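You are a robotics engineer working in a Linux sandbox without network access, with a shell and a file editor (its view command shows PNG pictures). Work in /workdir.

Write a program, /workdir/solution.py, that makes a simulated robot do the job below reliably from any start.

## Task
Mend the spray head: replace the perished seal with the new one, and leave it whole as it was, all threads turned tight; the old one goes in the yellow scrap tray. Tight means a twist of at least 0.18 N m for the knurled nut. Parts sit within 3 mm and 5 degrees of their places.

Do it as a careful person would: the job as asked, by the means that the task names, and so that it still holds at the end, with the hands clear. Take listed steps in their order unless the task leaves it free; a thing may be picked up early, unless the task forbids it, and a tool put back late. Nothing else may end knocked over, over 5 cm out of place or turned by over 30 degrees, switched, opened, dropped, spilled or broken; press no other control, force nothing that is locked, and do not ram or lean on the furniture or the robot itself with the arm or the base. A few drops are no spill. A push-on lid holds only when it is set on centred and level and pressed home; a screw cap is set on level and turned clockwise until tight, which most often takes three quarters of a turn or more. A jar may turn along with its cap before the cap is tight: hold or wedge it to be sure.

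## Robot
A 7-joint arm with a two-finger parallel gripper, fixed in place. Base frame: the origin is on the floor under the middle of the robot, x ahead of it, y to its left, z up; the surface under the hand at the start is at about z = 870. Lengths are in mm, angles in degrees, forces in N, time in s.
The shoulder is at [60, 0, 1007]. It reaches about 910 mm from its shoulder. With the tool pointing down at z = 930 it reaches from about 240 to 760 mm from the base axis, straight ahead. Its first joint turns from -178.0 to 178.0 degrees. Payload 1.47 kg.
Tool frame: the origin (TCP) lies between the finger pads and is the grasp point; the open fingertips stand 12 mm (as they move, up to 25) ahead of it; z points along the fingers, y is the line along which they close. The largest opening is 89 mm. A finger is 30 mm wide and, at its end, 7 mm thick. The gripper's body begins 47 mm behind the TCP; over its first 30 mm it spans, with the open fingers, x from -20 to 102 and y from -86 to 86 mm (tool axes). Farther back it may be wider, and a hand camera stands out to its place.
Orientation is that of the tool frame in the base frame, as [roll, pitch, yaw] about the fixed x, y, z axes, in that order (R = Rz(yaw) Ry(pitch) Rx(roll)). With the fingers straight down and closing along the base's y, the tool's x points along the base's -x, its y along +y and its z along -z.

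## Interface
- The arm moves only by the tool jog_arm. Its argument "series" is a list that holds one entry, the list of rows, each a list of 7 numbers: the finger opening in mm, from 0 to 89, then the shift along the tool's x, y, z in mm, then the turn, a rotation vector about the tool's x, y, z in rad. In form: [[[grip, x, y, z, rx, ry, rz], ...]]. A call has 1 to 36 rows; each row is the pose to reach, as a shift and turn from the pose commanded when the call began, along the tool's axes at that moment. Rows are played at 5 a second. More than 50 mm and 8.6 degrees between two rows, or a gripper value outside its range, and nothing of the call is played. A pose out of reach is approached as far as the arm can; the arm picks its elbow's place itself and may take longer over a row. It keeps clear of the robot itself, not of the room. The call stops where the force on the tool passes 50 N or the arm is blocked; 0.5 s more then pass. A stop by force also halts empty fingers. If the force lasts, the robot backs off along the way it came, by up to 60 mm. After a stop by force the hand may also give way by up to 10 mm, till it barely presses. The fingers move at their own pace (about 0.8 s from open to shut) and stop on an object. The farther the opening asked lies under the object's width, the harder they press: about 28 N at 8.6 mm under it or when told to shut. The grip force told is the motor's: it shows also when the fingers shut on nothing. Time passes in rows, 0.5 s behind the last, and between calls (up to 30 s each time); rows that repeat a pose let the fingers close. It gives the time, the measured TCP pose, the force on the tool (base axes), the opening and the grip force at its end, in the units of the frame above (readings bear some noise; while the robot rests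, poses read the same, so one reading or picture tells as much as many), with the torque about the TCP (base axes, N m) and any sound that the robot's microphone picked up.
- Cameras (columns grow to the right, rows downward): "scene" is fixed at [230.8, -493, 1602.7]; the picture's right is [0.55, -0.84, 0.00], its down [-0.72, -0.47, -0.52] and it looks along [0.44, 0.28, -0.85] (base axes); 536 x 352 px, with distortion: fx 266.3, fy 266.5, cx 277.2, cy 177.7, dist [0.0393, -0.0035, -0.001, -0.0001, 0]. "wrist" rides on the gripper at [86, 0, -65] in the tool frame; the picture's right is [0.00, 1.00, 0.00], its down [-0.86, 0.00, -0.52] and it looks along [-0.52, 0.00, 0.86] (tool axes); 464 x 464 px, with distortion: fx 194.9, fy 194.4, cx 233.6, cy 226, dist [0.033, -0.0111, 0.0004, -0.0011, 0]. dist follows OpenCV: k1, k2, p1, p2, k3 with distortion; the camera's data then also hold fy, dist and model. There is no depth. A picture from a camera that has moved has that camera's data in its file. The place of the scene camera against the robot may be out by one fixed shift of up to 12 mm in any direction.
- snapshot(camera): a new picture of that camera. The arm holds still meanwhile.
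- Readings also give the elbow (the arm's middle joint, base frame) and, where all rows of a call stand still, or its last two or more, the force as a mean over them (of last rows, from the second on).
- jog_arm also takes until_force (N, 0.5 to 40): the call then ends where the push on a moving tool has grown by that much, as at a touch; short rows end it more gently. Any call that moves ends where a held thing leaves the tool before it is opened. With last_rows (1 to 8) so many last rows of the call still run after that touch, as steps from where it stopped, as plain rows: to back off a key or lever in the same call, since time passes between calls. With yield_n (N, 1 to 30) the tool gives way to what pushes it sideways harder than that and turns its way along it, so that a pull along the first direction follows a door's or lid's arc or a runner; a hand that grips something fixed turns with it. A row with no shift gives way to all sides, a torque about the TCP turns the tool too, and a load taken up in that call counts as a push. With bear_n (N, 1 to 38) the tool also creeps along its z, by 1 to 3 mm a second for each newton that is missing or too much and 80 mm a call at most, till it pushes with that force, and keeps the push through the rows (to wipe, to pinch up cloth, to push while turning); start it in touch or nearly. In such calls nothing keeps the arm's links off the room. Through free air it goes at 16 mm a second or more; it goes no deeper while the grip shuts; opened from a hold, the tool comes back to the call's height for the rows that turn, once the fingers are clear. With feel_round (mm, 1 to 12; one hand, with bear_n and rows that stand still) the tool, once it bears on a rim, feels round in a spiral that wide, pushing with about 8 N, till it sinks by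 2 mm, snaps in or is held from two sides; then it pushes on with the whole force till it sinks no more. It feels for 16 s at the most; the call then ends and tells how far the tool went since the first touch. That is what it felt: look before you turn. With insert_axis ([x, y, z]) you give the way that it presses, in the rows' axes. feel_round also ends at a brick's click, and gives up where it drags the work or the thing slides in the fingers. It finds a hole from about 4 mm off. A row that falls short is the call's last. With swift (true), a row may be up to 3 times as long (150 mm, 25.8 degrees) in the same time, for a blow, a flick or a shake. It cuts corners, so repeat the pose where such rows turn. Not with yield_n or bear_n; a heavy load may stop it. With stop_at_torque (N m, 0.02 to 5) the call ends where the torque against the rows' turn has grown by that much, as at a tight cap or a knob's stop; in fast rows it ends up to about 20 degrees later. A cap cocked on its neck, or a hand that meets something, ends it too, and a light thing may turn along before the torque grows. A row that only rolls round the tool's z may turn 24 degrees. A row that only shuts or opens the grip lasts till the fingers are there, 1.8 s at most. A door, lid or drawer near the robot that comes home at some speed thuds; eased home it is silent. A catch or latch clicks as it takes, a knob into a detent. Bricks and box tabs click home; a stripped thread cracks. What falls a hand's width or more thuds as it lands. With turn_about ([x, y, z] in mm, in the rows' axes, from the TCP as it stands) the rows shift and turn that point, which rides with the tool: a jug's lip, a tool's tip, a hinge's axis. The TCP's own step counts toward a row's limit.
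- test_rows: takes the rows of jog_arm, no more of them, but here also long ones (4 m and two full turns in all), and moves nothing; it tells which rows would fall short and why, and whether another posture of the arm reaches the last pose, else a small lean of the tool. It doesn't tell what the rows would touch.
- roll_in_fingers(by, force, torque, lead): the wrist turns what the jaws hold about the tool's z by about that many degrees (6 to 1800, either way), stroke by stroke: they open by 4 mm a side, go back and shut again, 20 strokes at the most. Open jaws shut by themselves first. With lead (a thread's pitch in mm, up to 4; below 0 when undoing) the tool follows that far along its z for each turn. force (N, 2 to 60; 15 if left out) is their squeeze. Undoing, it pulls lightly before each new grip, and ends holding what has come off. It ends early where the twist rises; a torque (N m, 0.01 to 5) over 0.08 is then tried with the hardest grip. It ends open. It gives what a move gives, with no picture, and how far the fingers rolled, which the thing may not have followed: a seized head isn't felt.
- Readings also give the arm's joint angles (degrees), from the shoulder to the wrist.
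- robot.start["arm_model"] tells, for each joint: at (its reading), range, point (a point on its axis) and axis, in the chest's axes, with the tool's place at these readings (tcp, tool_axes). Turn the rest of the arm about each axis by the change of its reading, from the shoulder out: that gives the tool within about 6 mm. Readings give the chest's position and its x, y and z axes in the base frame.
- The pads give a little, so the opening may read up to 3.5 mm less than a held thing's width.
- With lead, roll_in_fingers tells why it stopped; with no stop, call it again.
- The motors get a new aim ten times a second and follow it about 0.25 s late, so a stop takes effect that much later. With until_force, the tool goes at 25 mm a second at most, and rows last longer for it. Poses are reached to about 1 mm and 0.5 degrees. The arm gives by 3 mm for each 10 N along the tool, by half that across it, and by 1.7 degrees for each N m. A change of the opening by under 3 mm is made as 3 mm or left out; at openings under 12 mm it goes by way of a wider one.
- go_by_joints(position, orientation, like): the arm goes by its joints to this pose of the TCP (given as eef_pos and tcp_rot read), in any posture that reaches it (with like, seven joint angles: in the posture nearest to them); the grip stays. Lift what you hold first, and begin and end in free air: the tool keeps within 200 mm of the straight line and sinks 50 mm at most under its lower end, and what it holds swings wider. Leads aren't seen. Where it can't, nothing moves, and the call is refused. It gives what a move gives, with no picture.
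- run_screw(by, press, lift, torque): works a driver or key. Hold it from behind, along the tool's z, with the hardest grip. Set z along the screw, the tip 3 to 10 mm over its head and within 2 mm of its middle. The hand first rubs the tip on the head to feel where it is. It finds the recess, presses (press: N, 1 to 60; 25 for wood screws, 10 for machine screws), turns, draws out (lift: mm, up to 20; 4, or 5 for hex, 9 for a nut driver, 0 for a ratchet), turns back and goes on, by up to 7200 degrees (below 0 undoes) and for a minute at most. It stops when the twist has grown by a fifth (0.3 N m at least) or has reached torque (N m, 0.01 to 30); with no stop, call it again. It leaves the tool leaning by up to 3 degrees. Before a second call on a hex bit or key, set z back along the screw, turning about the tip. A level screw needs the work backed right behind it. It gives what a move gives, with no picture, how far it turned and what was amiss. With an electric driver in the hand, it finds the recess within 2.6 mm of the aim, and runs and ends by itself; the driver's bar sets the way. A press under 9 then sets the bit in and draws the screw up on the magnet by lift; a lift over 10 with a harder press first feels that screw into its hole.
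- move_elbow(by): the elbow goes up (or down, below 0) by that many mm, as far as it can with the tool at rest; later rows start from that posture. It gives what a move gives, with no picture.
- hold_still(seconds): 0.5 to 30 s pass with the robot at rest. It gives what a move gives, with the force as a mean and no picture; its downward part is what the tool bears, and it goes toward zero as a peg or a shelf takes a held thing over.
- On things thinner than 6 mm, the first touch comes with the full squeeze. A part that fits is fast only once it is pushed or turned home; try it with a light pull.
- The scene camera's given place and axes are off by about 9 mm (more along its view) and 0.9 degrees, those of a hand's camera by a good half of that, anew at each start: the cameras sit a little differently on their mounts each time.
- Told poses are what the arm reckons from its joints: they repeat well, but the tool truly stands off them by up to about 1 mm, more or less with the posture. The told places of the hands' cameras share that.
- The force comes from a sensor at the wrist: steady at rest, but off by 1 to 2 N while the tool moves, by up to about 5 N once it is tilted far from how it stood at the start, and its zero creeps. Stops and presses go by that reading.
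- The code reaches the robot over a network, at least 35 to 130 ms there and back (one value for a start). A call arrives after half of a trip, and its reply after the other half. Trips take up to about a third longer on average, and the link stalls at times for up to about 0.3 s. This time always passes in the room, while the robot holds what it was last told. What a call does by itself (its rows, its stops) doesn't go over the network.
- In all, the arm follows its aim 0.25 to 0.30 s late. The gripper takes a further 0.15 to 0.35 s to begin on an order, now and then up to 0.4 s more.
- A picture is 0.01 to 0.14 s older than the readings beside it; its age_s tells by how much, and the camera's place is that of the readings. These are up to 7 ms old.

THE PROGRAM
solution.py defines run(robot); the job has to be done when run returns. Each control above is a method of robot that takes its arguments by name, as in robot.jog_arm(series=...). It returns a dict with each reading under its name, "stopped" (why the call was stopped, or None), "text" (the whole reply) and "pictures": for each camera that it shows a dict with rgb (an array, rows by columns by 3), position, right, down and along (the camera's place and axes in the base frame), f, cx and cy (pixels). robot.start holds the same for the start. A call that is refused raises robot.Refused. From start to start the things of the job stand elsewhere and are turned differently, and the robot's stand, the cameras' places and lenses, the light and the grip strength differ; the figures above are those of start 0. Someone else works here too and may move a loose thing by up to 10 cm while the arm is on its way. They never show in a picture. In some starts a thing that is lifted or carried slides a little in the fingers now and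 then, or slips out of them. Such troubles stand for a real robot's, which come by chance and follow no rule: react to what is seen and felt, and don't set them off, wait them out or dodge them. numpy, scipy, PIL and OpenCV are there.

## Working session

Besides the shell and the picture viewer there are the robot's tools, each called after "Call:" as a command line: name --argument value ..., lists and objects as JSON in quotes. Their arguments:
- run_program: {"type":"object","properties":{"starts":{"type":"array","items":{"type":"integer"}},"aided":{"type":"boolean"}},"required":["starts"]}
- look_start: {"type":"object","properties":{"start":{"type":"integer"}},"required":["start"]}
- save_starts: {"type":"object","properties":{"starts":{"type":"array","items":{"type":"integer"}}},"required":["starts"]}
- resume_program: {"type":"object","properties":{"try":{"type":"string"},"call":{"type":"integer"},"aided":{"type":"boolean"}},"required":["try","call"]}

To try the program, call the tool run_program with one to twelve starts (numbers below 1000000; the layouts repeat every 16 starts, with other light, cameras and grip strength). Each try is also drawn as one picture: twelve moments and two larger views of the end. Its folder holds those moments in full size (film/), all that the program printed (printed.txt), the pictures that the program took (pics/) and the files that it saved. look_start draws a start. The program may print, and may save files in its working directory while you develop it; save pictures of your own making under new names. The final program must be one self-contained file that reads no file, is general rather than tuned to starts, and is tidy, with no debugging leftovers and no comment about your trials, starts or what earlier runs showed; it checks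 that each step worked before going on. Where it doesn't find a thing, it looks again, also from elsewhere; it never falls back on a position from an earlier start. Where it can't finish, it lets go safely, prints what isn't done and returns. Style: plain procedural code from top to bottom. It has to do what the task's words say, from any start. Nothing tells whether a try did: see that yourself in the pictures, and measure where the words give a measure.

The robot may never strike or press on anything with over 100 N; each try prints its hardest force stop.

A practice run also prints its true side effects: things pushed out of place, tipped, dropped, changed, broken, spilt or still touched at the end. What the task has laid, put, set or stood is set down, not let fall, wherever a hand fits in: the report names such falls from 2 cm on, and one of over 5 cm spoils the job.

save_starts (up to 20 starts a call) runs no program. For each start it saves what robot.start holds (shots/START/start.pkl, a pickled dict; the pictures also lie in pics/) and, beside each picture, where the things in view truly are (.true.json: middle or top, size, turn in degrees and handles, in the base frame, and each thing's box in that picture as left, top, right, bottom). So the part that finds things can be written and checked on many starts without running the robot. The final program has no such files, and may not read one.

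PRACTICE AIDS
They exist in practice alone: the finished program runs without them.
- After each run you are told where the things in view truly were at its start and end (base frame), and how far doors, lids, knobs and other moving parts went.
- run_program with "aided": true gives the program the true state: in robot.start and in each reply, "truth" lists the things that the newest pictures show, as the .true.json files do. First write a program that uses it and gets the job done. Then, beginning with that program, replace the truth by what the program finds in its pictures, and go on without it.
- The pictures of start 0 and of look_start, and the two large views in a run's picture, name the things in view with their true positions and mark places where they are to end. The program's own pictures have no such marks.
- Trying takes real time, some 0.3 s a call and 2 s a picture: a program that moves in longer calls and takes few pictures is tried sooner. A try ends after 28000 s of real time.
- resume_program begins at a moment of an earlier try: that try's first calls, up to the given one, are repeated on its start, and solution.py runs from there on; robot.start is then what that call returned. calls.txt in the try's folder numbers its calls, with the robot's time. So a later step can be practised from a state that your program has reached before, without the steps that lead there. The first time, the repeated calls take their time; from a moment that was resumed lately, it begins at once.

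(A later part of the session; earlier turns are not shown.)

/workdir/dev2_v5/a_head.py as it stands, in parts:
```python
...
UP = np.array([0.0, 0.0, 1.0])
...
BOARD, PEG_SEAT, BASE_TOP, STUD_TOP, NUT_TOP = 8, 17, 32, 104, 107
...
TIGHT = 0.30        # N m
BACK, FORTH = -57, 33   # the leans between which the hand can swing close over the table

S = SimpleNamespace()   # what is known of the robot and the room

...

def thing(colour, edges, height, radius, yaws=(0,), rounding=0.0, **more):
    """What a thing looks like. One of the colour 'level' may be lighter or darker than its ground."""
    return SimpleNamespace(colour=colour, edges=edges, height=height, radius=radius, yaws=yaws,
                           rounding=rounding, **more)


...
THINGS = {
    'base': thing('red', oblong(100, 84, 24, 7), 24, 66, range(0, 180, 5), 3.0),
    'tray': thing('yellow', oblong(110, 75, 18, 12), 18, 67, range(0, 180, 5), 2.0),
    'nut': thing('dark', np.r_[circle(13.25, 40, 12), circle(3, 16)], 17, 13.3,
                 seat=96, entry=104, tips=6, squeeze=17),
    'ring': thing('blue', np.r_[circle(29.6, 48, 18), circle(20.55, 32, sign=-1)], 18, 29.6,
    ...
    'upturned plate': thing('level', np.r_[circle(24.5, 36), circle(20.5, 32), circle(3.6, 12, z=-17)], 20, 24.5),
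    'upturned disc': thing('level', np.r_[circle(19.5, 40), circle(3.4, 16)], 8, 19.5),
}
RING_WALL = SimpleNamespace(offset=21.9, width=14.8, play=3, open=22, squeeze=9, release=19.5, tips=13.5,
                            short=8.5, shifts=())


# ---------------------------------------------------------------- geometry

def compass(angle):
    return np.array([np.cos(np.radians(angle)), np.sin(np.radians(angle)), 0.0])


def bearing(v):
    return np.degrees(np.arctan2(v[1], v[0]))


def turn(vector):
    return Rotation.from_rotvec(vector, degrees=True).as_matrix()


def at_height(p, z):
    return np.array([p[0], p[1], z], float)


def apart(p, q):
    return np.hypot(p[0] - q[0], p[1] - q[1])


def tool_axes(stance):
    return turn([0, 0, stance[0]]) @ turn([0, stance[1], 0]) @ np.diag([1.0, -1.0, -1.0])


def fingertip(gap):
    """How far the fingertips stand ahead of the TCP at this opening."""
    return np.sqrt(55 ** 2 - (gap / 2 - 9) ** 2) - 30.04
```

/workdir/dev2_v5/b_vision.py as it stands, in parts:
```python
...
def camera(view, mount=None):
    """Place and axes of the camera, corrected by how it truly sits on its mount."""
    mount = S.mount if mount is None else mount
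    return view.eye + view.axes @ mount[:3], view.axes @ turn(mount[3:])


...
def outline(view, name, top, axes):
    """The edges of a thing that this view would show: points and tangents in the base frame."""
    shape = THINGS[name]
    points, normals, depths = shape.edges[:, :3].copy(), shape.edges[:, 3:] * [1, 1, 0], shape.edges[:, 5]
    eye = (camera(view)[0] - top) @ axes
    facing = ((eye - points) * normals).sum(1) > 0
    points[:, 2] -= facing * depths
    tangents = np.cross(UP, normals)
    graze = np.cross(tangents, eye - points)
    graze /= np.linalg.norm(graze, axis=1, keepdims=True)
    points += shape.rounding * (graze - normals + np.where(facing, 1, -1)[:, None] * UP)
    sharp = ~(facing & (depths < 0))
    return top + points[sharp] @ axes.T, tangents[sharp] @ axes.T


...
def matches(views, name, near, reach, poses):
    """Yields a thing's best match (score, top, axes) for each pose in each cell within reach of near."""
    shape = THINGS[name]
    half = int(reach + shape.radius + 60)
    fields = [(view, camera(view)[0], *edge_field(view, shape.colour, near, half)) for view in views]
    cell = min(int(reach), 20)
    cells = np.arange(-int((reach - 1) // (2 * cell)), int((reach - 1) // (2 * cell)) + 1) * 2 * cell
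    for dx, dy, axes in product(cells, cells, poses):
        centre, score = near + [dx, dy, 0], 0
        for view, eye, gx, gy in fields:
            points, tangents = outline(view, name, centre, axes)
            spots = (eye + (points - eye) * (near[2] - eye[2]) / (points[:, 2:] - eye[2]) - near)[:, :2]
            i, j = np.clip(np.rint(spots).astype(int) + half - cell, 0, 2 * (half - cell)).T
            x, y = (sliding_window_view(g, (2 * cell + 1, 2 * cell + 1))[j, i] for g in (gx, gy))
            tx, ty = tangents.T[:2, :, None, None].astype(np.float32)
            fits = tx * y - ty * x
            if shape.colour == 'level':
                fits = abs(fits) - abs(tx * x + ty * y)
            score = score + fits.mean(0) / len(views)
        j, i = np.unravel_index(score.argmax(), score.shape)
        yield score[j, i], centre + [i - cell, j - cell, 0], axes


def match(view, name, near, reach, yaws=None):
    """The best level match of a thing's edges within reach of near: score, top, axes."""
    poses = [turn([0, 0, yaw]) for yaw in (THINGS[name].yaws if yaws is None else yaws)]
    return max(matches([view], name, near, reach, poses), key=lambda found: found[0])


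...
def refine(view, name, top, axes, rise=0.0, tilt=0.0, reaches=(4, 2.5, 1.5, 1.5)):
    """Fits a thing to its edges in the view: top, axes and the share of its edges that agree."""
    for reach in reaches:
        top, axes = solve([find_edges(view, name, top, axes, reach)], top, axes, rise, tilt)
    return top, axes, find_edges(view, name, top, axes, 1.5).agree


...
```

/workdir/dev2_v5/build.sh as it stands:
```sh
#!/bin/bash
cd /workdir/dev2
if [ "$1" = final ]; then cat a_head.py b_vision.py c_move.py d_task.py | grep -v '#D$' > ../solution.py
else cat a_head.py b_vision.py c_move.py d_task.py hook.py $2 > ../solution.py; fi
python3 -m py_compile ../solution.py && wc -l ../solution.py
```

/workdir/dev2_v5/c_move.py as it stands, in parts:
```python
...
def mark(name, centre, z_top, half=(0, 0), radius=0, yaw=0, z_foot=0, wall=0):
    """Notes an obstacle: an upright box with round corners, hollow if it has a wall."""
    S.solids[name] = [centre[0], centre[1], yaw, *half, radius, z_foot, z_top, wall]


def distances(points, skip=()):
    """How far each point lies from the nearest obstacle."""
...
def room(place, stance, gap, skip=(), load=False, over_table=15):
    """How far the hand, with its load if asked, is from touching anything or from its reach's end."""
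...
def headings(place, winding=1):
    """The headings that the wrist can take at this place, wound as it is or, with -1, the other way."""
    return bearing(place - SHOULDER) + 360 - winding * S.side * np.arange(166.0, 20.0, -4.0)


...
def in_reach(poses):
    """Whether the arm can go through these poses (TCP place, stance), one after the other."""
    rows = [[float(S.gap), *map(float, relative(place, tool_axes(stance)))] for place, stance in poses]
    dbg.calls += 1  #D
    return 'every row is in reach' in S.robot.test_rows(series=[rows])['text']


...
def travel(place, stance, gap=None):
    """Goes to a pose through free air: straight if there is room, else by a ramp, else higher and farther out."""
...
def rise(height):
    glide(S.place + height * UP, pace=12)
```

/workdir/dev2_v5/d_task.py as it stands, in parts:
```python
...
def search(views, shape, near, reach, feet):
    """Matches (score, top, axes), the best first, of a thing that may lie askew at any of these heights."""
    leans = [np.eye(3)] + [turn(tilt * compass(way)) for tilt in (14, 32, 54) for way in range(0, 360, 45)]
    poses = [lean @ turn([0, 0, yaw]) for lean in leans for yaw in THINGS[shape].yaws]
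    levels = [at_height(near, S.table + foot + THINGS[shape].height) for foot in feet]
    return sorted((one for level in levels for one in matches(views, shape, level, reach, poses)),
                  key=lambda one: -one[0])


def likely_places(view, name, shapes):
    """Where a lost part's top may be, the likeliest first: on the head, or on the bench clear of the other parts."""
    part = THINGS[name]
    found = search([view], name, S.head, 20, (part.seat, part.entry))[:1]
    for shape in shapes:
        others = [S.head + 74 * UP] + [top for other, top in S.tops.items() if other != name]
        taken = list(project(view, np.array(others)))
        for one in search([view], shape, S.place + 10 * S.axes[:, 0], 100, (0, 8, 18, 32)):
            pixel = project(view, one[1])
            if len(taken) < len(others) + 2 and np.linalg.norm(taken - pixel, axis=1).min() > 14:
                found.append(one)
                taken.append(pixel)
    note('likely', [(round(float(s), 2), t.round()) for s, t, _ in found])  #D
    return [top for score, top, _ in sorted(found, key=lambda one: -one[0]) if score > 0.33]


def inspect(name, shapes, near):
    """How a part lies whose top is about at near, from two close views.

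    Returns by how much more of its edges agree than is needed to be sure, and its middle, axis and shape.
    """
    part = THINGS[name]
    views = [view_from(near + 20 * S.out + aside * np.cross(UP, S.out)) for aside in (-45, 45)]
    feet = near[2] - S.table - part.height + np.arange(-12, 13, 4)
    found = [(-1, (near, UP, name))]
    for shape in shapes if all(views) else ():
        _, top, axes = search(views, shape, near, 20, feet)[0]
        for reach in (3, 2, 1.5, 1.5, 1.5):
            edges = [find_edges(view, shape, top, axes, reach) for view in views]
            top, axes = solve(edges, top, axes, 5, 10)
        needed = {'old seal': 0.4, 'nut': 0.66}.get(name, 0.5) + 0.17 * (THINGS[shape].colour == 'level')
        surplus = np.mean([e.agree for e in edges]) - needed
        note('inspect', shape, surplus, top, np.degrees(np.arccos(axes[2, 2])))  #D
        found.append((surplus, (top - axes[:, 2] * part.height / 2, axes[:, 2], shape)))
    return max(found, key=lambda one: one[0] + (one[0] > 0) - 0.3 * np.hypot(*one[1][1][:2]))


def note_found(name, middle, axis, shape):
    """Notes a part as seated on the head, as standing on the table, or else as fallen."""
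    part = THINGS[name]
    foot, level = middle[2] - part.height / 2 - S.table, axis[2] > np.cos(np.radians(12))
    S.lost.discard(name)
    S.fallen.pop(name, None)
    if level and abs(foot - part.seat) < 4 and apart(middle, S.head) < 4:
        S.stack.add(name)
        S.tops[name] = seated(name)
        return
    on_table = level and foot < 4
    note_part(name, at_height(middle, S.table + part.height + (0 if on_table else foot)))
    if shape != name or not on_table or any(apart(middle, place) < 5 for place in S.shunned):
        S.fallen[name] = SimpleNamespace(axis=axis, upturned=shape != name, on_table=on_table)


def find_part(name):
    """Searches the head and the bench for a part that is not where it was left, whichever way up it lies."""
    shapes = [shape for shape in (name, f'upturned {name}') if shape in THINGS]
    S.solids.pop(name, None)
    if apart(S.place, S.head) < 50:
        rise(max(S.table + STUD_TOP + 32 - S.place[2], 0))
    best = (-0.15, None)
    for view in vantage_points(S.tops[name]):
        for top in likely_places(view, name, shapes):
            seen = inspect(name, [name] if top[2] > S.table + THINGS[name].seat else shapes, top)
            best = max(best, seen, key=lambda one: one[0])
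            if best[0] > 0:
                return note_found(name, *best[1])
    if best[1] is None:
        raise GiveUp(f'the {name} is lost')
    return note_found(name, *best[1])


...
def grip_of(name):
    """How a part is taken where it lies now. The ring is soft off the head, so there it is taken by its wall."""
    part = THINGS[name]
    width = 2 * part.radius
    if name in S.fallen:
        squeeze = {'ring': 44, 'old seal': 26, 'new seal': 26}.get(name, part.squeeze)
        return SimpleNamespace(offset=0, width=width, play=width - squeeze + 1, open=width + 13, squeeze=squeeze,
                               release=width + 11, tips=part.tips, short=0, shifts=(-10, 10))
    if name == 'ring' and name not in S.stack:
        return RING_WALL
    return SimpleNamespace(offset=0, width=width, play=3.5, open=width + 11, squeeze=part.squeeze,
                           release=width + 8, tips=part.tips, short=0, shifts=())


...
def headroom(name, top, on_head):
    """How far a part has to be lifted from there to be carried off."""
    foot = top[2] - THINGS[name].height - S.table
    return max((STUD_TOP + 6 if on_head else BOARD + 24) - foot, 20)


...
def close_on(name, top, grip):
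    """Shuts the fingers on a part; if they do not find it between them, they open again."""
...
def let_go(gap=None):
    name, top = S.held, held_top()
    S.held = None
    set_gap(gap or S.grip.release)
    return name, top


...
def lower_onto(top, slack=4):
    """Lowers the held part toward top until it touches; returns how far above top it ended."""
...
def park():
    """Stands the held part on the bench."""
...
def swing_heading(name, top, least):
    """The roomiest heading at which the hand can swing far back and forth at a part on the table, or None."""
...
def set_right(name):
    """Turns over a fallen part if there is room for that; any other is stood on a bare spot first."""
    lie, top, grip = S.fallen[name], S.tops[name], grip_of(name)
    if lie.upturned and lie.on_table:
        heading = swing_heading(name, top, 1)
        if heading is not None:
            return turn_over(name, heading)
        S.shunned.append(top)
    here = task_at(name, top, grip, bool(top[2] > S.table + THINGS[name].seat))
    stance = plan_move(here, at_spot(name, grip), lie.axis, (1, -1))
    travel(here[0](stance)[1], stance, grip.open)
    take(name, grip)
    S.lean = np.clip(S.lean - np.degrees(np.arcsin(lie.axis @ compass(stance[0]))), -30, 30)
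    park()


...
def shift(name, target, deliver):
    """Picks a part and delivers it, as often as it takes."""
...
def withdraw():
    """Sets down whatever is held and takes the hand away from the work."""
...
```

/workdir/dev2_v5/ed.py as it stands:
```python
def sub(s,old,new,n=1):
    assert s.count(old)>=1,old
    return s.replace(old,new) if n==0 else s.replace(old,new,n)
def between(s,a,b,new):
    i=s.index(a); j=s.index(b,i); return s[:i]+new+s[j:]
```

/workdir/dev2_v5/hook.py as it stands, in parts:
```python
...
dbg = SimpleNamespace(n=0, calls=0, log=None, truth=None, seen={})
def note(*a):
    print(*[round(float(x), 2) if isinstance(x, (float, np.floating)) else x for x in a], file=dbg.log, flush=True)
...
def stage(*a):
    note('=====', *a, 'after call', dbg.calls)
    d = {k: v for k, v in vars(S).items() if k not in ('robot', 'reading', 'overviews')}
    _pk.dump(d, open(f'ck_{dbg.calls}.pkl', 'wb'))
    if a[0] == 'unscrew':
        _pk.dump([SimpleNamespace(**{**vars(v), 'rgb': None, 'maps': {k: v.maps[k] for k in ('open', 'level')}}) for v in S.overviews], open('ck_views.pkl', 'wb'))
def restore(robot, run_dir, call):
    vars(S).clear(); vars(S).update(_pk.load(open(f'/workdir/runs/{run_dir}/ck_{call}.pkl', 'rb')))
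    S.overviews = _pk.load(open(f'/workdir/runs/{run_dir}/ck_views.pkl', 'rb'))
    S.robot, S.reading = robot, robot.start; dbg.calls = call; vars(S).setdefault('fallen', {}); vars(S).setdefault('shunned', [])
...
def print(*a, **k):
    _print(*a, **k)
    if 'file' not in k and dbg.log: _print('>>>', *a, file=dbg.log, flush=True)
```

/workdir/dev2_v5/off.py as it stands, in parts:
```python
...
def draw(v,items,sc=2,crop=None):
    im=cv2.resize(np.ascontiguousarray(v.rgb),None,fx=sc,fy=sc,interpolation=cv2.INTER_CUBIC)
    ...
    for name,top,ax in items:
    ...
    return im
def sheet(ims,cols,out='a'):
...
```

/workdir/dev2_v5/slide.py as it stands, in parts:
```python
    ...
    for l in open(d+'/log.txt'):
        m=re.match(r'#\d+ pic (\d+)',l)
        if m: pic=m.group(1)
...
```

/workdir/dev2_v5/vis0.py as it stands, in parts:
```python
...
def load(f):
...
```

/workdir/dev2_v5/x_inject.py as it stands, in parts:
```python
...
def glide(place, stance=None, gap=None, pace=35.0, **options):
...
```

```bash
cd /workdir; cp -r dev2 dev2_v6; cd dev2; python3 - <<'E'
from ed import *
s=open('a_head.py').read()
s=sub(s,'''def thing(colour, edges, height, radius, yaws=(0,), rounding=0.0, **more):
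    """What a thing looks like. One of the colour 'level' may be lighter or darker than its ground."""
    return SimpleNamespace(colour=colour, edges=edges, height=height, radius=radius, yaws=yaws,
                           rounding=rounding, **more)
''','''def thing(colour, edges, height, radius, yaws=(0,), rounding=0.0, on_rim=False, **more):
    """What a thing looks like. One of the colour 'level' may be lighter or darker than its ground."""
    return SimpleNamespace(colour=colour, edges=edges, height=height, radius=radius, yaws=yaws,
                           rounding=rounding, on_rim=on_rim, **more)


def wheel(colour, radius, width):
    """A part that stands on its rim, its axis along x. Each edge point has the normals of its two faces."""
    angles = np.radians(np.arange(0, 360, 10) + np.array([[-5], [0], [5]]))
    before, spokes, after = np.stack([0 * angles, np.cos(angles), np.sin(angles)], -1)
    rim, axle = radius * spokes - [0, 0, radius], np.tile([1, 0, 0], (36, 1))
    edges = [np.c_[rim + side * width / 2 * axle, spokes, side * axle] for side in (1, -1)]
    edges += [np.c_[rim + along * width * axle, before, after] for along in np.linspace(-0.3, 0.3, 5)]
    return thing(colour, np.vstack(edges), 2 * radius, radius, range(0, 180, 10), on_rim=True)
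''')
s=sub(s,'''8, 19.5),
}''','''8, 19.5),
    'nut on its rim': wheel('dark', 13.25, 12),
    'ring on its rim': wheel('blue', 29.6, 18),
    'plate on its rim': wheel('level', 24.5, 20),
    'disc on its rim': wheel('level', 19.5, 8),
    'old seal on its rim': wheel('brown', 16.5, 8),
    'new seal on its rim': wheel('green', 17, 8),
}''')
open('a_head.py','w').write(s)

s=open('b_vision.py').read()
s=sub(s,'''    shape = THINGS[name]
    points, normals, depths = shape.edges[:, :3].copy(), shape.edges[:, 3:] * [1, 1, 0], shape.edges[:, 5]
    eye = (camera(view)[0] - top) @ axes
''','''    shape, eye = THINGS[name], (camera(view)[0] - top) @ axes
    if shape.on_rim:
        points, one, other = np.hsplit(shape.edges, 3)
        sense = np.sign(((eye - points) * one).sum(1)) - np.sign(((eye - points) * other).sum(1))
        tangents = (sense[:, None] * np.cross(one, other))[sense != 0]
        return top + points[sense != 0] @ axes.T, tangents / np.linalg.norm(tangents, axis=1, keepdims=True) @ axes.T
    points, normals, depths = shape.edges[:, :3].copy(), shape.edges[:, 3:] * [1, 1, 0], shape.edges[:, 5]
''')
s=sub(s,'''            tx, ty = tangents.T[:2, :, None, None].astype(np.float32)
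''','''            if shape.on_rim:
                tangents = tangents - (points - eye) * tangents[:, 2:] / (points[:, 2:] - eye[2])
                tangents /= np.linalg.norm(tangents, axis=1, keepdims=True)
            tx, ty = tangents.T[:2, :, None, None].astype(np.float32)
''')
open('b_vision.py','w').write(s)

s=open('d_task.py').read()
s=sub(s,'''for way in range(0, 360, 45)]
    poses =''','''for way in range(0, 360, 45)]
    if THINGS[shape].on_rim:
        leans, feet = leans[:1], (0, BOARD)
    poses =''')
s=sub(s,'''        found.append((surplus, (top - axes[:, 2] * part.height / 2, axes[:, 2], shape)))
''','''        axis = axes[:, 0] if THINGS[shape].on_rim else axes[:, 2]
        found.append((surplus, (top - axes[:, 2] * THINGS[shape].height / 2, axis, shape)))
''')
s=sub(s,'''        S.fallen[name] = SimpleNamespace(axis=axis, upturned=shape != name, on_table=on_table)
''','''        S.fallen[name] = SimpleNamespace(axis=axis, upturned=shape != name, on_table=on_table, on_rim=on_rim)
    if on_rim:
        mark(name, middle, middle[2] + part.radius, radius=part.radius)
''')
s=sub(s,'''    part = THINGS[name]
    foot, level = middle[2]''','''    part, on_rim = THINGS[name], THINGS[shape].on_rim
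    foot, level = middle[2]''')
s=sub(s,'''(name, f'upturned {name}') if''','''(name, f'upturned {name}', f'{name} on its rim') if''')
s=sub(s,'''[name] if top[2] > S.table + THINGS[name].seat else shapes''','''[name] if top[2] > S.table + THINGS[name].seat else shapes''')
s=sub(s,'''        return SimpleNamespace(offset=0, width=width, play=width - squeeze + 1, open=width + 13, squeeze=squeeze,
                               release=width + 11, tips=part.tips, short=0, shifts=(-10, 10))
''','''        tips = part.height / 2 - 7 if S.fallen[name].on_rim else part.tips
        return SimpleNamespace(offset=0, width=width, play=width - squeeze + 1, open=width + 13, squeeze=squeeze,
                               release=width + 11, tips=tips, short=0, shifts=(-10, 10))
''')
s=sub(s,'''    return max((STUD_TOP + 6 if on_head else BOARD + 24) - foot, 20)
''','''    on_rim = name in S.fallen and S.fallen[name].on_rim
    return max((STUD_TOP + 6 if on_head else BOARD + 24) - foot, 20) + on_rim * THINGS[name].radius
''')
s=sub(s,'''    S.lean = np.clip(S.lean - np.degrees(np.arcsin(lie.axis @ compass(stance[0]))), -30, 30)
    park()
''','''    level = S.lean - np.degrees(np.arcsin(lie.axis @ compass(stance[0])))
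    S.lean = TIPPING if lie.on_rim else np.clip(level, -30, 30)
    park()
''')
open('d_task.py','w').write(s)
s=open('a_head.py').read()
s=sub(s,'''close over the table
''','''close over the table
TIPPING = -45       # the lean at which a part that stood on its rim is set down, to settle flat
''')
open('a_head.py','w').write(s)
E
cat > x_rim.py <<'E'

# test rig: stands parked parts on their rims at random places, then lets the program recover them
import random as _rd, glob as _gl
def _stand(name):
    part = THINGS[name]
    if name in S.lost: find_part(name)
    top = S.tops[name]
    heading = swing_heading(name, top, 1)
    if heading is None:
        print('rig: no swing for', name); return False
    S.fallen[name] = SimpleNamespace(axis=UP, upturned=False, on_table=True, on_rim=False)
    grip, axes = grip_of(name), tool_axes((heading, BACK))
    middle = at_height(top, S.table + part.height / 2)
    at_tips = middle - UP * part.height / 4
    corner = at_tips - axes[:, 0] * (at_tips[2] - S.table - 1.5) / axes[2, 0]
    low = corner - axes @ [-15, 0, fingertip(grip.width)]
    travel(low + 45 * UP, (heading, BACK), grip.open)
    glide(low, pace=3, until_force=4)
    if not close_on(name, middle, grip):
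        rise(60); print('rig: not caught', name); S.fallen.pop(name); return False
    S.lean = FORTH
    rise(25)
    glide(at_height(middle, S.table + part.radius + 45) - tool_axes((heading, FORTH)) @ S.hold, (heading, FORTH))
    for _ in range(300):
        p = (S.head + S.peg) / 2 + dbg.rnd.uniform(-90, 90) * np.cross(UP, S.out) + dbg.rnd.uniform(20, 170) * S.out
        board = -distances(at_height(p, S.table + 1)[None], [k for k in S.solids if k != 'board'])[0]
        if -32 < board < 0 or 0 <= board < 1: continue
        q = at_height(p, S.table + part.radius + BOARD * (board > 0))
        h = dbg.rnd.choice(list(headings(q))); st = (h, FORTH)
        tcp = q - tool_axes(st) @ S.hold
        if distances(at_height(q, S.table + 12)[None], ('board',))[0] > part.radius + 8 and min(room(tcp + k * UP, st, grip.open, ('board',)) for k in (0, 45)) > 4 and in_reach([(tcp + 45 * UP, st), (tcp, st)]):
            break
    else:
        q, st = at_height(middle, S.table + part.radius), (heading, FORTH); tcp = q - tool_axes(st) @ S.hold
    travel(tcp + 45 * UP, st)
    lower_onto(q, 10)
    let_go(grip.width + 6); rise(part.radius + 30)
    S.fallen.pop(name); S.lost.add(name); S.tops[name] = at_height(q + [dbg.rnd.uniform(-40, 40), dbg.rnd.uniform(-40, 40), 0], S.table + part.height)
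    glide(at_height(S.place + 30 * S.out, S.table + 150), (st[0], 8))
    note('RIM', name, q, st)
    return True
def _run(robot):
    p = np.array(robot.start['eef_pos'])
    cks = [(f, _pk.load(open(f, 'rb'))) for f in _gl.glob('/workdir/runs/043_*/ck_1*.pkl')]
    f = min(cks, key=lambda c: np.linalg.norm(c[1]['place'] - p))[0]
    restore(robot, f.split('/')[-2], int(f.split('_')[-1][:-4]))
    dbg.rnd = _rd.Random(int(p[0] * 10) + SEED)
    for name in RIM_PARTS:
        try:
            stage('rig', name)
            if _stand(name):
                shift(name, at_spot, park)
                print(name, 'recovered', S.tops[name], S.reading['t'])
        except (GiveUp, Retry) as e:
            print('Not done', name, e)
            if S.held: break
    withdraw()
SEED = 0
RIM_PARTS = ('ring', 'nut', 'plate', 'disc')
E
./build.sh dev x_rim.py
```

```text
1658 ../solution.py
```

Call:
resume_program --try "043_start2067" --call 128 --aided true

```text
start 2067: the program ran to its end; ended at 554 s after 163 calls; force stops 0; side effects: spray disc on the floor; picture: runs/045_start2067/film.png
truly, at the start (base frame, mm): spray head middle [510.0, -359.0, 926.0], turned -141.0 degrees; new seal middle [426.0, -479.0, 891.0], turned -135.0 degrees; spray plate middle [510.0, -359.0, 950.0], turned -141.0 degrees; guard ring middle [510.0, -359.0, 955.0], turned -141.0 degrees; knurled nut middle [510.0, -359.0, 968.0], turned -141.0 degrees; yellow scrap tray top [346.0, -509.0, 882.0], turned -135.0 degrees
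truly, at the end (base frame, mm): spray head middle [510.0, -359.0, 926.0], turned -140.0 degrees; new seal middle [426.0, -479.0, 891.0], turned -135.0 degrees; swirl disc middle [146.0, -325.0, 4.0], turned -87.0 degrees; spray plate middle [345.0, -297.0, 880.0], turned -154.0 degrees; guard ring middle [442.0, -196.0, 879.0], turned -133.0 degrees; knurled nut middle [358.0, -225.0, 878.0], turned 20.0 degrees; perished seal middle [510.0, -359.0, 944.0], turned -140.0 degrees; yellow scrap tray top [347.0, -509.0, 882.0], turned -135.0 degrees; repair board middle [463.0, -392.0, 882.0], turned -135.0 degrees; scrap tray middle [347.0, -509.0, 887.0], turned -135.0 degrees; steel parts dish middle [177.0, -530.0, 891.0], turned -135.0 degrees; laundry control knob drawer middle [552.0, -608.0, 1030.0], slid to 0.0 (shut 0.0, open 135.0); urn control knob drawer middle [552.0, -608.0, 1115.0], slid to -0.0 (shut 0.0, open 135.0); laundry plug fuse drawer middle [679.0, -481.0, 1030.0], slid to -0.0 (shut 0.0, open 135.0); peeler hose tail drawer middle [552.0, -608.0, 1200.0], slid to 0.0 (shut 0.0, open 135.0); urn lid knob drawer middle [679.0, -481.0, 1115.0], slid to 0.0 (shut 0.0, open 135.0)
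truly, parts that move: laundry plug fuse drawer slides from 0 (shut) to 135 (open) mm: -0 at the start, -0 to -0 on the way, -0 at the end; urn lid knob drawer slides from 0 (shut) to 135 (open) mm: 0 at the start, 0 to 0 on the way, 0 at the end; laundry control knob drawer slides from 0 (shut) to 135 (open) mm: 0 at the start, 0 to 0 on the way, 0 at the end; peeler control knob drawer slides from 0 (shut) to 135 (open) mm: 0 at the start, 0 to 0 on the way, 0 at the end; urn control knob drawer slides from 0 (shut) to 135 (open) mm: -0 at the start, -0 to -0 on the way, -0 at the end; laundry sealing ring drawer slides from 0 (shut) to 135 (open) mm: 0 at the start, 0 to 0 on the way, 0 at the end; urn sealing ring drawer slides from 0 (shut) to 135 (open) mm: 0 at the start, 0 to 0 on the way, 0 at the end; peeler hose tail drawer slides from 0 (shut) to 135 (open) mm: 0 at the start, 0 to 0 on the way, 0 at the end
rig: no swing for ring
nut recovered [ 358.58 -224.1   886.98] 326.0
the plate was not caught; trying again
the plate was not caught; trying again
plate recovered [ 345.94 -296.75  889.98] 482.9
Not done disc there is no room for the hand
t 553.5 real 519 cpu 115
```

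```bash
cd /workdir/runs/045_start2067; grep -v '^  #' log.txt | grep -v '^travel\|pic [0-9]' | cut -c1-190
```

```text
===== rig ring after call 128
>>> rig: no swing for ring
===== rig nut after call 128
RIM nut [ 400.47 -372.17  891.28] (np.float64(466.45295714803586), 33)
===== nut park after call 141
      TRUE spray head (510.0, -359.0, 926.0, -140.0, 0)
      TRUE new seal (426.0, -479.0, 891.0, -135.0, 0)
      TRUE swirl disc (261.0, -356.0, 874.0, -162.0, 0)
      TRUE spray plate (331.0, -312.0, 880.0, -150.0, 0)
      TRUE guard ring (442.0, -196.0, 879.0, -133.0, 0)
      TRUE knurled nut (401.0, -371.0, 891.0, 17.0, 90)
      TRUE perished seal (510.0, -359.0, 944.0, -140.0, 0)
      TRUE repair board (463.0, -392.0, 882.0, -135.0, 0)
      TRUE scrap tray (347.0, -509.0, 887.0, -135.0, 0)
      TRUE steel parts dish (177.0, -530.0, 891.0, -135.0, 0)
likely [(0.12, array([ 531., -339.,  991.])), (0.67, array([ 407., -374.,  887.])), (0.35, array([ 429., -208.,  919.])), (0.72, array([ 406., -377.,  895.])), (0.44, array([ 440., -206.,  9
inspect nut -0.1 [ 399.24 -365.27  896.49] 26.96
inspect upturned nut -0.26 [ 402.68 -376.72  898.99] 33.56
inspect nut on its rim 0.22 [ 399.55 -368.66  904.92] 3.53
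stance [466.0, 0.0] room 15.16
      TRUE knurled nut (355.0, -224.0, 881.0, 26.0, 45)
likely [(0.19, array([ 491., -347.,  983.])), (0.77, array([ 348., -216.,  895.])), (0.47, array([ 222., -216.,  919.])), (0.77, array([ 338., -205.,  919.])), (0.41, array([ 244., -119.,  8
inspect nut 0.03 [ 351.76 -219.    888.25] 24.5
inspect upturned nut 0.15 [ 349.36 -216.38  891.94] 41.55
inspect nut on its rim 0.16 [ 359.34 -225.52  894.75] 30.33
stance [489.0, 0.0] room 27.59
      TRUE knurled nut (358.0, -225.0, 878.0, 20.0, 0)
likely [(0.16, array([ 513., -339.,  983.])), (0.88, array([ 359., -225.,  887.])), (0.46, array([347., -91., 919.])), (0.87, array([ 359., -225.,  887.])), (0.43, array([ 250., -141.,  919.
inspect nut 0.34 [ 358.46 -224.07  887.64] 0.78
inspect upturned nut 0.22 [ 357.08 -222.37  891.99] 11.94
inspect nut on its rim 0.14 [ 362.63 -229.33  893.25] 30.49
>>> nut recovered [ 358.58 -224.1   886.98] 326.0
===== rig plate after call 180
RIM plate [ 395.59 -267.16  894.48] (np.float64(467.47670965896566), 33)
===== plate park after call 194
      TRUE spray plate (395.0, -268.0, 895.0, -162.0, 90)
likely [(0.14, array([ 509., -349.,  960.])), (0.23, array([ 395., -259.,  890.])), (0.19, array([ 306., -120.,  898.])), (0.27, array([ 382., -251.,  922.])), (0.27, array([ 270., -160.,  8
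inspect plate -0.36 [ 263.52 -139.77  925.95] 52.26
inspect upturned plate 0.15 [ 275.38 -137.7   918.55] 60.46
inspect plate on its rim -0.31 [ 264.82 -121.87  934.52] 13.23
stance [494.0, 0.0] room 29.56
>>> the plate was not caught; trying again
likely [(0.13, array([ 491., -341.,  960.])), (0.22, array([ 382., -232.,  922.])), (0.21, array([363., -50., 922.])), (0.33, array([ 380., -234.,  922.])), (0.25, array([385., -51., 890.]))
inspect plate -0.35 [ 424.3  -174.33  931.73] 37.74
inspect upturned plate -0.49 [ 425.12 -181.15  919.38] 11.62
inspect plate on its rim -0.27 [ 448.02 -174.39  917.87] 43.36
inspect plate -0.28 [ 269.89 -108.82  917.11] 26.73
inspect upturned plate 0.33 [ 289.9  -156.75  875.52] 56.97
inspect plate on its rim -0.44 [ 244.53 -123.58  940.  ] 39.79
stance [492.0, 0.0] room 28.81
>>> the plate was not caught; trying again
likely [(0.16, array([ 491., -347.,  960.])), (0.27, array([279., -83., 908.])), (0.24, array([302., -77., 890.])), (0.37, array([ 225., -172.,  898.])), (0.33, array([259., -91., 922.])), (
inspect plate -0.35 [296.89 -54.73 938.41] 22.68
inspect upturned plate -0.37 [305.88 -53.71 920.29] 52.34
inspect plate on its rim -0.27 [313.24 -56.91 927.26] 1.65
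inspect plate -0.31 [ 210.25 -152.89  905.17] 10.04
inspect upturned plate -0.46 [ 214.53 -177.27  897.54] 38.58
inspect plate on its rim -0.38 [ 218.69 -152.79  929.11] 29.29
likely [(0.03, array([ 495., -373.,  960.])), (0.22, array([ 233., -165.,  922.])), (0.21, array([ 223., -148.,  898.])), (0.25, array([ 184., -255.,  890.])), (0.25, array([ 223., -161.,  8
inspect plate -0.29 [ 205.85 -178.84  924.94] 22.89
inspect upturned plate -0.48 [ 215.11 -166.24  924.71] 19.98
inspect plate on its rim -0.35 [ 215.72 -184.81  911.49] 3.96
inspect plate -0.37 [ 405.05 -274.23  930.03] 13.44
inspect upturned plate -0.41 [ 386.2  -246.94  936.49] 8.87
inspect plate on its rim 0.12 [ 391.81 -268.64  918.75] 10.66
stance [468.0, 0.0] room 20.72
      TRUE spray plate (345.0, -297.0, 880.0, -154.0, 0)
likely [(0.04, array([ 492., -371.,  976.])), (0.58, array([ 346., -296.,  890.])), (0.2, array([ 211., -219.,  908.])), (0.37, array([ 410., -198.,  908.])), (0.32, array([ 334., -279.,  92
inspect plate 0.46 [ 345.92 -296.73  889.74] 0.18
inspect upturned plate -0.41 [ 344.65 -295.28  895.8 ] 19.72
inspect plate on its rim -0.09 [ 357.02 -299.23  905.51] 34.89
>>> plate recovered [ 345.94 -296.75  889.98] 482.9
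===== rig disc after call 262
RIM disc [ 365.91 -382.45  897.48] (np.float64(414.6557856583644), 33)
===== disc park after call 276
likely [(0.36, array([ 496., -348.,  956.])), (0.29, array([ 330., -298.,  896.])), (0.27, array([ 304., -459.,  878.])), (0.3, array([ 359., -388.,  878.])), (0.29, array([ 388., -333.,  91
inspect disc -0.2 [ 499.82 -334.69  967.52] 22.17
likely [(0.36, array([ 509., -339.,  956.])), (0.28, array([ 361., -301.,  896.])), (0.28, array([ 506., -359.,  910.])), (0.31, array([ 520., -362.,  886.])), (0.31, array([ 506., -408.,  9
inspect disc -0.38 [ 491.78 -422.85  920.53] 15.14
inspect upturned disc 0.33 [ 508.59 -431.12  895.22] 50.84
inspect disc on its rim -0.17 [ 492.43 -405.86  909.53] 6.18
stance [149.0, 0.0] room -5.75
>>> Not done disc there is no room for the hand
>>> t 553.5 real 519 cpu 115
```

```bash
cd /workdir/runs/045_start2067; grep -n 'pic\|likely\|=====' log.txt | cut -c1-420 | sed -n '18,48p'; ls /workdir/view >/dev/null
```

```text
113:#196 pic 10
115:likely [(0.14, array([ 509., -349.,  960.])), (0.23, array([ 395., -259.,  890.])), (0.19, array([ 306., -120.,  898.])), (0.27, array([ 382., -251.,  922.])), (0.27, array([ 270., -160.,  890.])), (0.47, array([ 285., -149.,  919.])), (0.46, array([ 269., -165.,  919.]))]
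118:#198 pic 11
121:#200 pic 12
135:#208 pic 13
136:likely [(0.13, array([ 491., -341.,  960.])), (0.22, array([ 382., -232.,  922.])), (0.21, array([363., -50., 922.])), (0.33, array([ 380., -234.,  922.])), (0.25, array([385., -51., 890.])), (0.5, array([ 433., -186.,  927.])), (0.4, array([ 279., -128.,  919.]))]
139:#210 pic 14
142:#212 pic 15
148:#214 pic 16
151:#216 pic 17
166:#225 pic 18
167:likely [(0.16, array([ 491., -347.,  960.])), (0.27, array([279., -83., 908.])), (0.24, array([302., -77., 890.])), (0.37, array([ 225., -172.,  898.])), (0.33, array([259., -91., 922.])), (0.49, array([267., -96., 927.])), (0.41, array([312., -72., 927.]))]
170:#227 pic 19
173:#229 pic 20
176:#231 pic 21
182:#233 pic 22
186:#236 pic 23
193:#238 pic 24
194:likely [(0.03, array([ 495., -373.,  960.])), (0.22, array([ 233., -165.,  922.])), (0.21, array([ 223., -148.,  898.])), (0.25, array([ 184., -255.,  890.])), (0.25, array([ 223., -161.,  898.])), (0.43, array([ 221., -189.,  919.])), (0.43, array([ 383., -262.,  927.]))]
197:#240 pic 25
200:#242 pic 26
206:#244 pic 27
209:#246 pic 28
226:#258 pic 29
228:likely [(0.04, array([ 492., -371.,  976.])), (0.58, array([ 346., -296.,  890.])), (0.2, array([ 211., -219.,  908.])), (0.37, array([ 410., -198.,  908.])), (0.32, array([ 334., -279.,  922.])), (0.44, array([ 340., -288.,  919.])), (0.38, array([ 216., -227.,  927.]))]
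231:#260 pic 30
234:#262 pic 31
239:===== rig disc after call 262
255:===== disc park after call 276
258:#278 pic 32
259:likely [(0.36, array([ 496., -348.,  956.])), (0.29, array([ 330., -298.,  896.])), (0.27, array([ 304., -459.,  878.])), (0.3, array([ 359., -388.,  878.])), (0.29, array([ 388., -333.,  910.])), (0.3, array([ 357., -455.,  917.])), (0.28, array([ 329., -456.,  917.]))]
```

```bash
cd /workdir/dev2; cat > t25.py <<'E'
exec(open('off.py').read())
ims=[]
for n in (10,11,13,24,27,28):
    v=load(f'../runs/045_start2067/x_{n}.pkl'); S.mount=v.d['mount']
    top=np.array([395,-268,919.]); 
    sc,top,ax=max(matches([v],'plate on its rim',top,6,[turn([0,0,y]) for y in range(0,180,10)]),key=lambda f:f[0])
    t2,a2,ag=refine(v,'plate on its rim',top,ax,0,0,(3,2,1.5))
    print(n,sc,top,bearing(ax[:,0]),ag,t2)
    ims.append(draw(v,[('plate on its rim',t2,a2)],1))
sheet(ims,3)
E
python3 t25.py
```

```text
10 0.47709167 [ 395. -267.  919.] 109.99999999999999 0.8043478260869565 [ 396.14 -267.19  919.  ]
11 0.3767309 [ 396. -267.  919.] 109.99999999999999 0.8648648648648649 [ 396.26 -266.6   919.  ]
13 0.41355497 [ 396. -268.  919.] 100.0 0.7804878048780488 [ 396.81 -267.63  919.  ]
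24 0.4402859 [ 392. -266.  919.] 109.99999999999999 0.7391304347826086 [ 395.6 -266.6  919. ]
27 0.5769947 [ 396. -268.  919.] 109.99999999999999 0.8695652173913043 [ 396.62 -267.7   919.  ]
28 0.3668122 [ 396. -268.  919.] 109.99999999999999 0.6304347826086957 [ 395.79 -267.24  919.  ]
```

View /workdir/view/a.png

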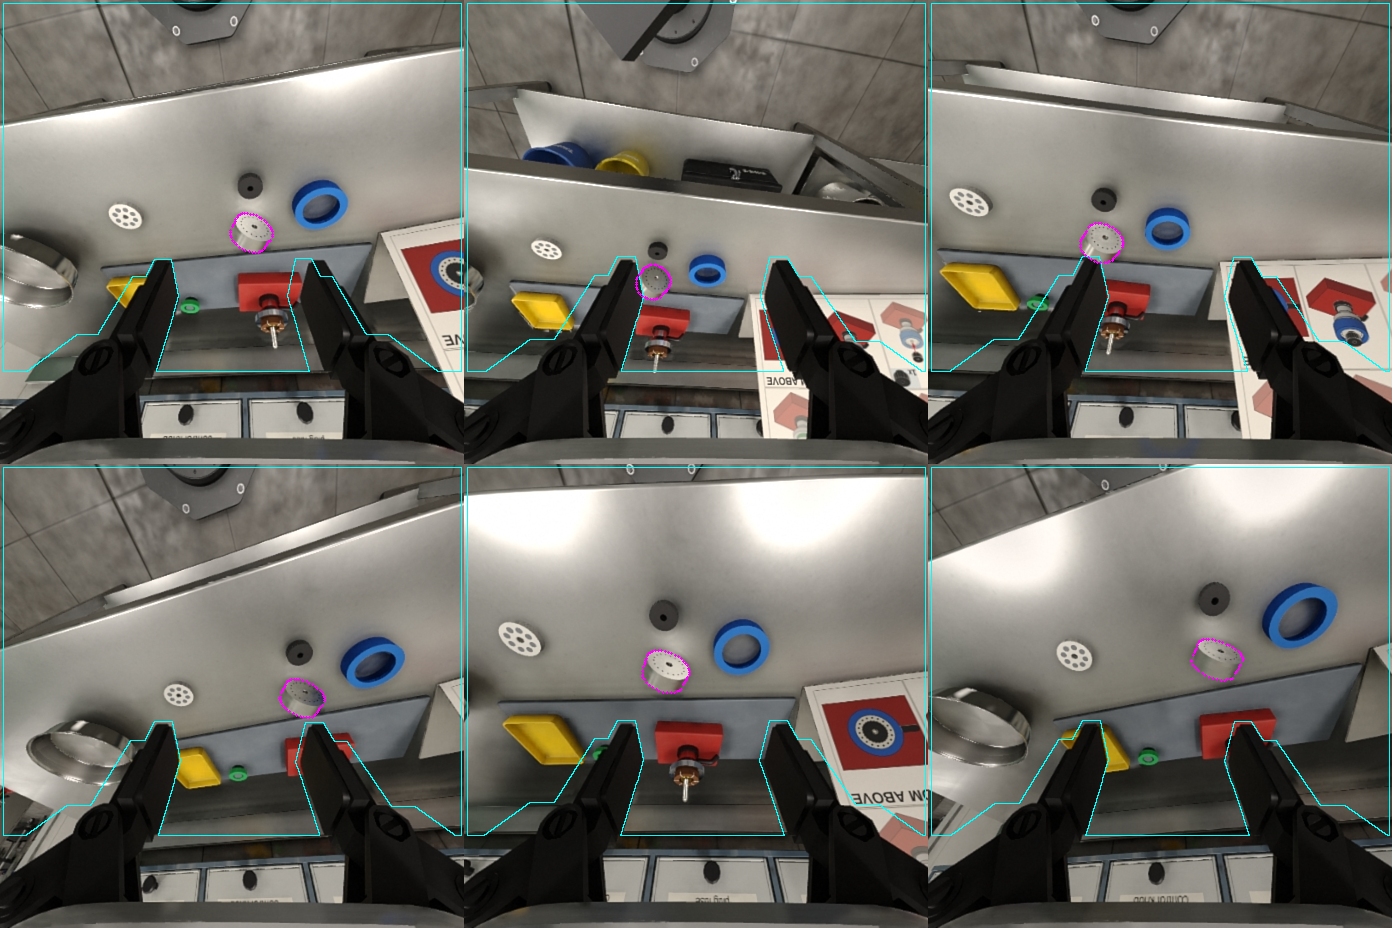

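```bash
cd /workdir/dev2; grep -l 'search\|likely' t*.py; cat t24.py; cat fallen.py | head -30; grep -l '^likely' ../runs/*/log.txt | tr '\n' ' '; echo; grep -h '^inspect' ../runs/0[234]*/log.txt | awk '{s=$0; sub(/^inspect [a-z ]*/,"",s); split(s,a," "); if (a[1]>0 && $NF>35) print}' | head -40
```

```text
t12.py
t13.py
t14.py
t15.py
t23.py
t24.py
exec(open('off.py').read())
src=open('d_task.py').read()
def note(*a): print(*a)
for tl in ((14,32,54),(14,32,52,72)):
    exec(src[src.index('def search('):src.index('def inspect(')].replace('(14, 32, 54)',str(tl)))
    for n in (16,19,22):
        f=f'/workdir/runs/032_start105/x_{n}.pkl'; S.mount=pickle.load(open(f,'rb'))['mount']; v=load(f)
        S.head=np.array([617,-90,870.]); S.tops={'ring':np.array([461,-41,888.]),'nut':np.array([518,16,887.])}; S.place,S.axes=v.pose
        t0=time.time(); likely_places(v,'plate',['plate','upturned plate']); print(time.time()-t0)
exec(open('/workdir/dev2/off.py').read())
import re
TN={'nut':'knurled nut','ring':'guard ring','plate':'spray plate','disc':'swirl disc','old seal':'perished seal','new seal':'new seal'}
def cases():
    out=[]
    for d in sorted(glob.glob('/workdir/runs/023_*')):
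        if not d.split('_')[-1].startswith('start'): continue
        for l in open(d+'/log.txt'):
            m=re.match(r'DROP (\w+) .* pic (\d+)',l)
            if m: out.append([d,m.group(1),int(m.group(2))])
            m=re.match(r'ODD (\w+) (\d+)',l)
            if m: out[-1].append(int(m.group(2)))
    return out
def get(d,n):
    v=load(f'{d}/x_{n}.pkl'); S.mount=v.d['mount']; S.table=v.d['table']; return v
if __name__=='__main__':
    ims=[]
    for name in ('nut','disc','plate','ring'):
        row=[]
        for d,n,*pics in cases():
            if n!=name or len(pics)<2: continue
            for p in pics[1:3]:
                v=get(d,p); t=v.truth.get(TN[n])
                if not t: continue
                u=project(v,np.array(t['centre'])).astype(int); r=45 if n in('nut','disc') else 60
                im=cv2.resize(np.pad(v.rgb,((80,80),(80,80),(0,0)))[u[1]+80-r:u[1]+80+r,u[0]+80-r:u[0]+80+r],(180,180),interpolation=cv2.INTER_CUBIC)
                cv2.putText(im,f"{d.split('start')[1]}/{p} t{t['tilt']}",(2,12),0,.45,(255,0,255),1); row.append(im)
        ims+=(row+[row[0]*0]*8)[:8]
    sheet(ims,8)
../runs/029_start209/log.txt ../runs/029_start210/log.txt ../runs/029_start211/log.txt ../runs/029_start213/log.txt ../runs/029_start215/log.txt ../runs/029_start217/log.txt ../runs/029_start220/log.txt ../runs/029_start222/log.txt ../runs/030_start300/log.txt ../runs/030_start303/log.txt ../runs/030_start306/log.txt ../runs/030_start307/log.txt ../runs/030_start308/log.txt ../runs/030_start311/log.txt ../runs/031_start209/log.txt ../runs/031_start210/log.txt ../runs/031_start211/log.txt ../runs/031_start213/log.txt ../runs/031_start215/log.txt ../runs/031_start217/log.txt ../runs/031_start220/log.txt ../runs/031_start222/log.txt ../runs/032_start104/log.txt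 ../runs/032_start105/log.txt ../runs/032_start106/log.txt ../runs/032_start107/log.txt ../runs/032_start109/log.txt ../runs/032_start111/log.txt ../runs/032_start209/log.txt ../runs/032_start211/log.txt ../runs/032_start215/log.txt ../runs/032_start220/log.txt ../runs/033_start109/log.txt ../runs/034_start211/log.txt ../runs/036_start412/log.txt ../runs/036_start413/log.txt ../runs/043_start2009/log.txt ../runs/043_start2030/log.txt ../runs/045_start2067/log.txt 
inspect upturned nut 0.84 [430.63  84.92 889.82] 37.52
inspect new seal 0.97 [ 578.25 -229.65  895.45] 41.73
inspect plate 0.32 [399.31 112.96 909.83] 40.05
inspect disc 0.22 [409.21  -0.1  880.04] 35.13
inspect upturned ring 0.88 [590.43 -15.21 904.85] 43.0
inspect nut 0.88 [626.73 -63.25 895.07] 43.03
inspect nut 0.93 [629.69 -64.74 894.68] 44.5
inspect nut 0.86 [630.17 -65.06 893.98] 43.66
inspect nut 0.88 [629.69 -64.94 895.34] 43.99
inspect nut 0.86 [629.66 -64.89 895.37] 44.54
inspect nut 0.87 [631.34 -66.   894.73] 44.06
inspect nut 0.83 [631.65 -66.35 894.27] 43.13
inspect nut 0.86 [631.18 -66.11 894.86] 44.01
inspect nut 0.84 [631.21 -66.02 895.1 ] 44.01
inspect nut 0.84 [631.36 -66.18 894.77] 44.03
inspect nut 0.81 [631.33 -66.13 894.36] 43.43
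inspect nut 0.88 [631.43 -66.11 894.83] 43.72
inspect nut 0.87 [631.37 -66.15 894.81] 44.05
inspect upturned nut 0.27 [628.97 -17.07 914.81] 64.59
inspect nut 0.28 [612.54  -1.37 934.22] 58.29
inspect upturned nut 0.15 [628.51 -18.1  915.09] 36.37
inspect nut 0.31 [667.13 117.25 883.85] 36.73
inspect upturned nut 0.21 [595.51 218.71 884.93] 57.09
inspect nut 0.18 [626.17 -13.3  912.91] 38.66
inspect upturned nut 0.17 [625.28 -12.5  914.54] 42.95
inspect upturned nut 0.25 [ 534.24 -150.33  891.91] 51.34
inspect nut 0.15 [625.69 -14.04 913.83] 43.69
inspect upturned nut 0.23 [627.94 -17.2  906.43] 53.84
inspect nut 0.44 [ 530.83 -151.99  887.97] 74.91
inspect nut 0.22 [544.4  -26.86 931.12] 40.64
inspect upturned nut 0.22 [546.38 -28.18 932.83] 35.42
inspect nut 0.49 [437.48 -42.14 920.88] 62.23
inspect nut 0.33 [483.62  -7.26 917.55] 35.02
inspect nut 0.19 [391.3  194.47 917.12] 58.68
inspect upturned nut 0.19 [398.2  195.48 927.87] 44.88
inspect upturned nut 0.32 [596.18 218.21 889.77] 67.54
inspect nut 0.31 [476.09  -2.46 921.89] 44.24
inspect nut 0.47 [479.51  -9.75 914.8 ] 59.93
inspect nut 0.52 [499.81 -16.85 885.63] 62.74
inspect nut 0.47 [494.62 -15.02 893.29] 60.65
```

```bash
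cd /workdir/dev2; python3 - <<'E'
from ed import *
s=open('a_head.py').read()
s=sub(s,'''    'disc on its rim': wheel('level', 19.5, 8),
    'old seal on its rim': wheel('brown', 16.5, 8),
    'new seal on its rim': wheel('green', 17, 8),
''','')
open('a_head.py','w').write(s)
s=open('b_vision.py').read()
s=sub(s,'''            if shape.colour == 'level':
                fits = abs(fits) - abs(tx * x + ty * y)
            score = score + fits.mean(0) / len(views)
''','''            if shape.colour == 'level':
                fits = abs(fits) - abs(tx * x + ty * y)
                one_sided = np.hypot(((tx - tx.mean()) * fits).mean(0), ((ty - ty.mean()) * fits).mean(0))
                score = score - 0.7 * one_sided / len(views)
            score = score + fits.mean(0) / len(views)
''')
open('b_vision.py','w').write(s)
s=open('d_task.py').read()
s=sub(s,'''        axis = axes[:, 0] if THINGS[shape].on_rim else axes[:, 2]
        found.append((surplus, (top - axes[:, 2] * THINGS[shape].height / 2, axis, shape)))
''','''        if THINGS[shape].on_rim:
            axis, credible = axes[:, 0], abs(axes[2, 0]) < 0.25
        else:
            sights = [camera(view)[0] - top for view in views]
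            axis, credible = axes[:, 2], max(axes[:, 2] @ sight / np.linalg.norm(sight) for sight in sights) > 0.4
        if credible:
            found.append((surplus, (top - axes[:, 2] * THINGS[shape].height / 2, axis, shape)))
''')
open('d_task.py','w').write(s)
E
cat > t26.py <<'E'
import sys,os,re
ver=sys.argv[1]
exec(open('/workdir/dev2/off.py').read().replace('/workdir/dev2/',f'/workdir/{ver}/'))
src=open(f'/workdir/{ver}/d_task.py').read()
def note(*a): pass
exec(src[src.index('def search('):src.index('def note_found(')])
TN={'nut':'knurled nut','ring':'guard ring','plate':'spray plate','disc':'swirl disc','old seal':'perished seal','new seal':'new seal'}
def cases():
    out=[]
    for f in sorted(glob.glob('/workdir/runs/0[34]*/log.txt')):
        d=os.path.dirname(f); pics=[]; name=None; last=''; cnt={}
        for l in open(f):
            m=re.match(r'===== (?:rig )?(nut|ring|plate|disc|old seal|new seal)',l)
            if m: name=m.group(1); cnt={}
            m=re.match(r'#\d+ pic (\d+)',l)
            if m: pics.append(int(m.group(1))); last='pic'
            if l.startswith('likely') and name:
                cnt['l']=cnt.get('l',0)+1
                if cnt['l']<=3: out.append(('likely',d,name,pics[-1:],None))
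            if l.startswith('inspect') and last=='pic' and name:
                last=''; cnt['i']=cnt.get('i',0)+1
                if cnt['i']<=4: out.append(('inspect',d,name,pics[-2:],np.array(re.search(r'\[(.*)\]',l).group(1).split(),float)))
    return out
for kind,d,name,pics,near in cases():
    if len(sys.argv)>2 and not re.search(sys.argv[2],f'{kind} {d} {name}'): continue
    if name not in ('nut','ring','plate','disc'): continue
    dd=pickle.load(open(f'{d}/x_{pics[-1]}.pkl','rb'))
    if not dd.get('truth'): continue
    S.mount=dd['mount']; S.table=dd['table']
    vs=[load(f'{d}/x_{n}.pkl') for n in pics]; tr={**vs[0].truth,**vs[-1].truth}
    if 'spray head' not in tr: continue
    S.head=at_height(tr['spray head']['centre'],S.table); S.out=compass(180)
    S.tops={k:np.array(tr[t]['centre'],float)+THINGS[k].height/2*UP for k,t in TN.items() if t in tr}
    shapes=[s for s in (name,f'upturned {name}',f'{name} on its rim') if s in THINGS]
    t=tr.get(TN[name]); c=np.array(t['centre'],float) if t else np.zeros(3)
    head=f"{kind} {d[-14:]} {pics[-1]} {name} tilt {t['tilt'] if t else None} :"
    t0=time.time()
    if kind=='likely':
        S.place,S.axes=vs[0].pose
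        ps=likely_places(vs[0],name,shapes)
        hit=[k for k,p in enumerate(ps) if apart(p,c)<25]
        print(head,'rank',hit[0] if hit else '-','of',len(ps),flush=True)
    else:
        it=iter(vs); view_from=lambda p: next(it)
        if apart(near,c)<25: near=at_height(c,c[2]+(THINGS[name].radius if 75<t['tilt']<105 else THINGS[name].height/2))+[4,-3,2]
        sur,(mid,ax,shape)=inspect(name,[name] if near[2]>S.table+THINGS[name].seat else shapes,near)
        print(head,'true' if apart(near,c)<25 else 'false',round(sur,2),shape,'err',round(np.linalg.norm(mid-c),1),'tilt',round(np.degrees(np.arccos(min(ax[2],1)))),flush=True)
E
(python3 t26.py dev2_v6 > /tmp/old.txt 2>&1 &) ; timeout 570 python3 t26.py dev2 > /tmp/new.txt 2>&1; wc -l /tmp/old.txt /tmp/new.txt
```

```text
  110 /tmp/old.txt
  102 /tmp/new.txt
  212 total
```

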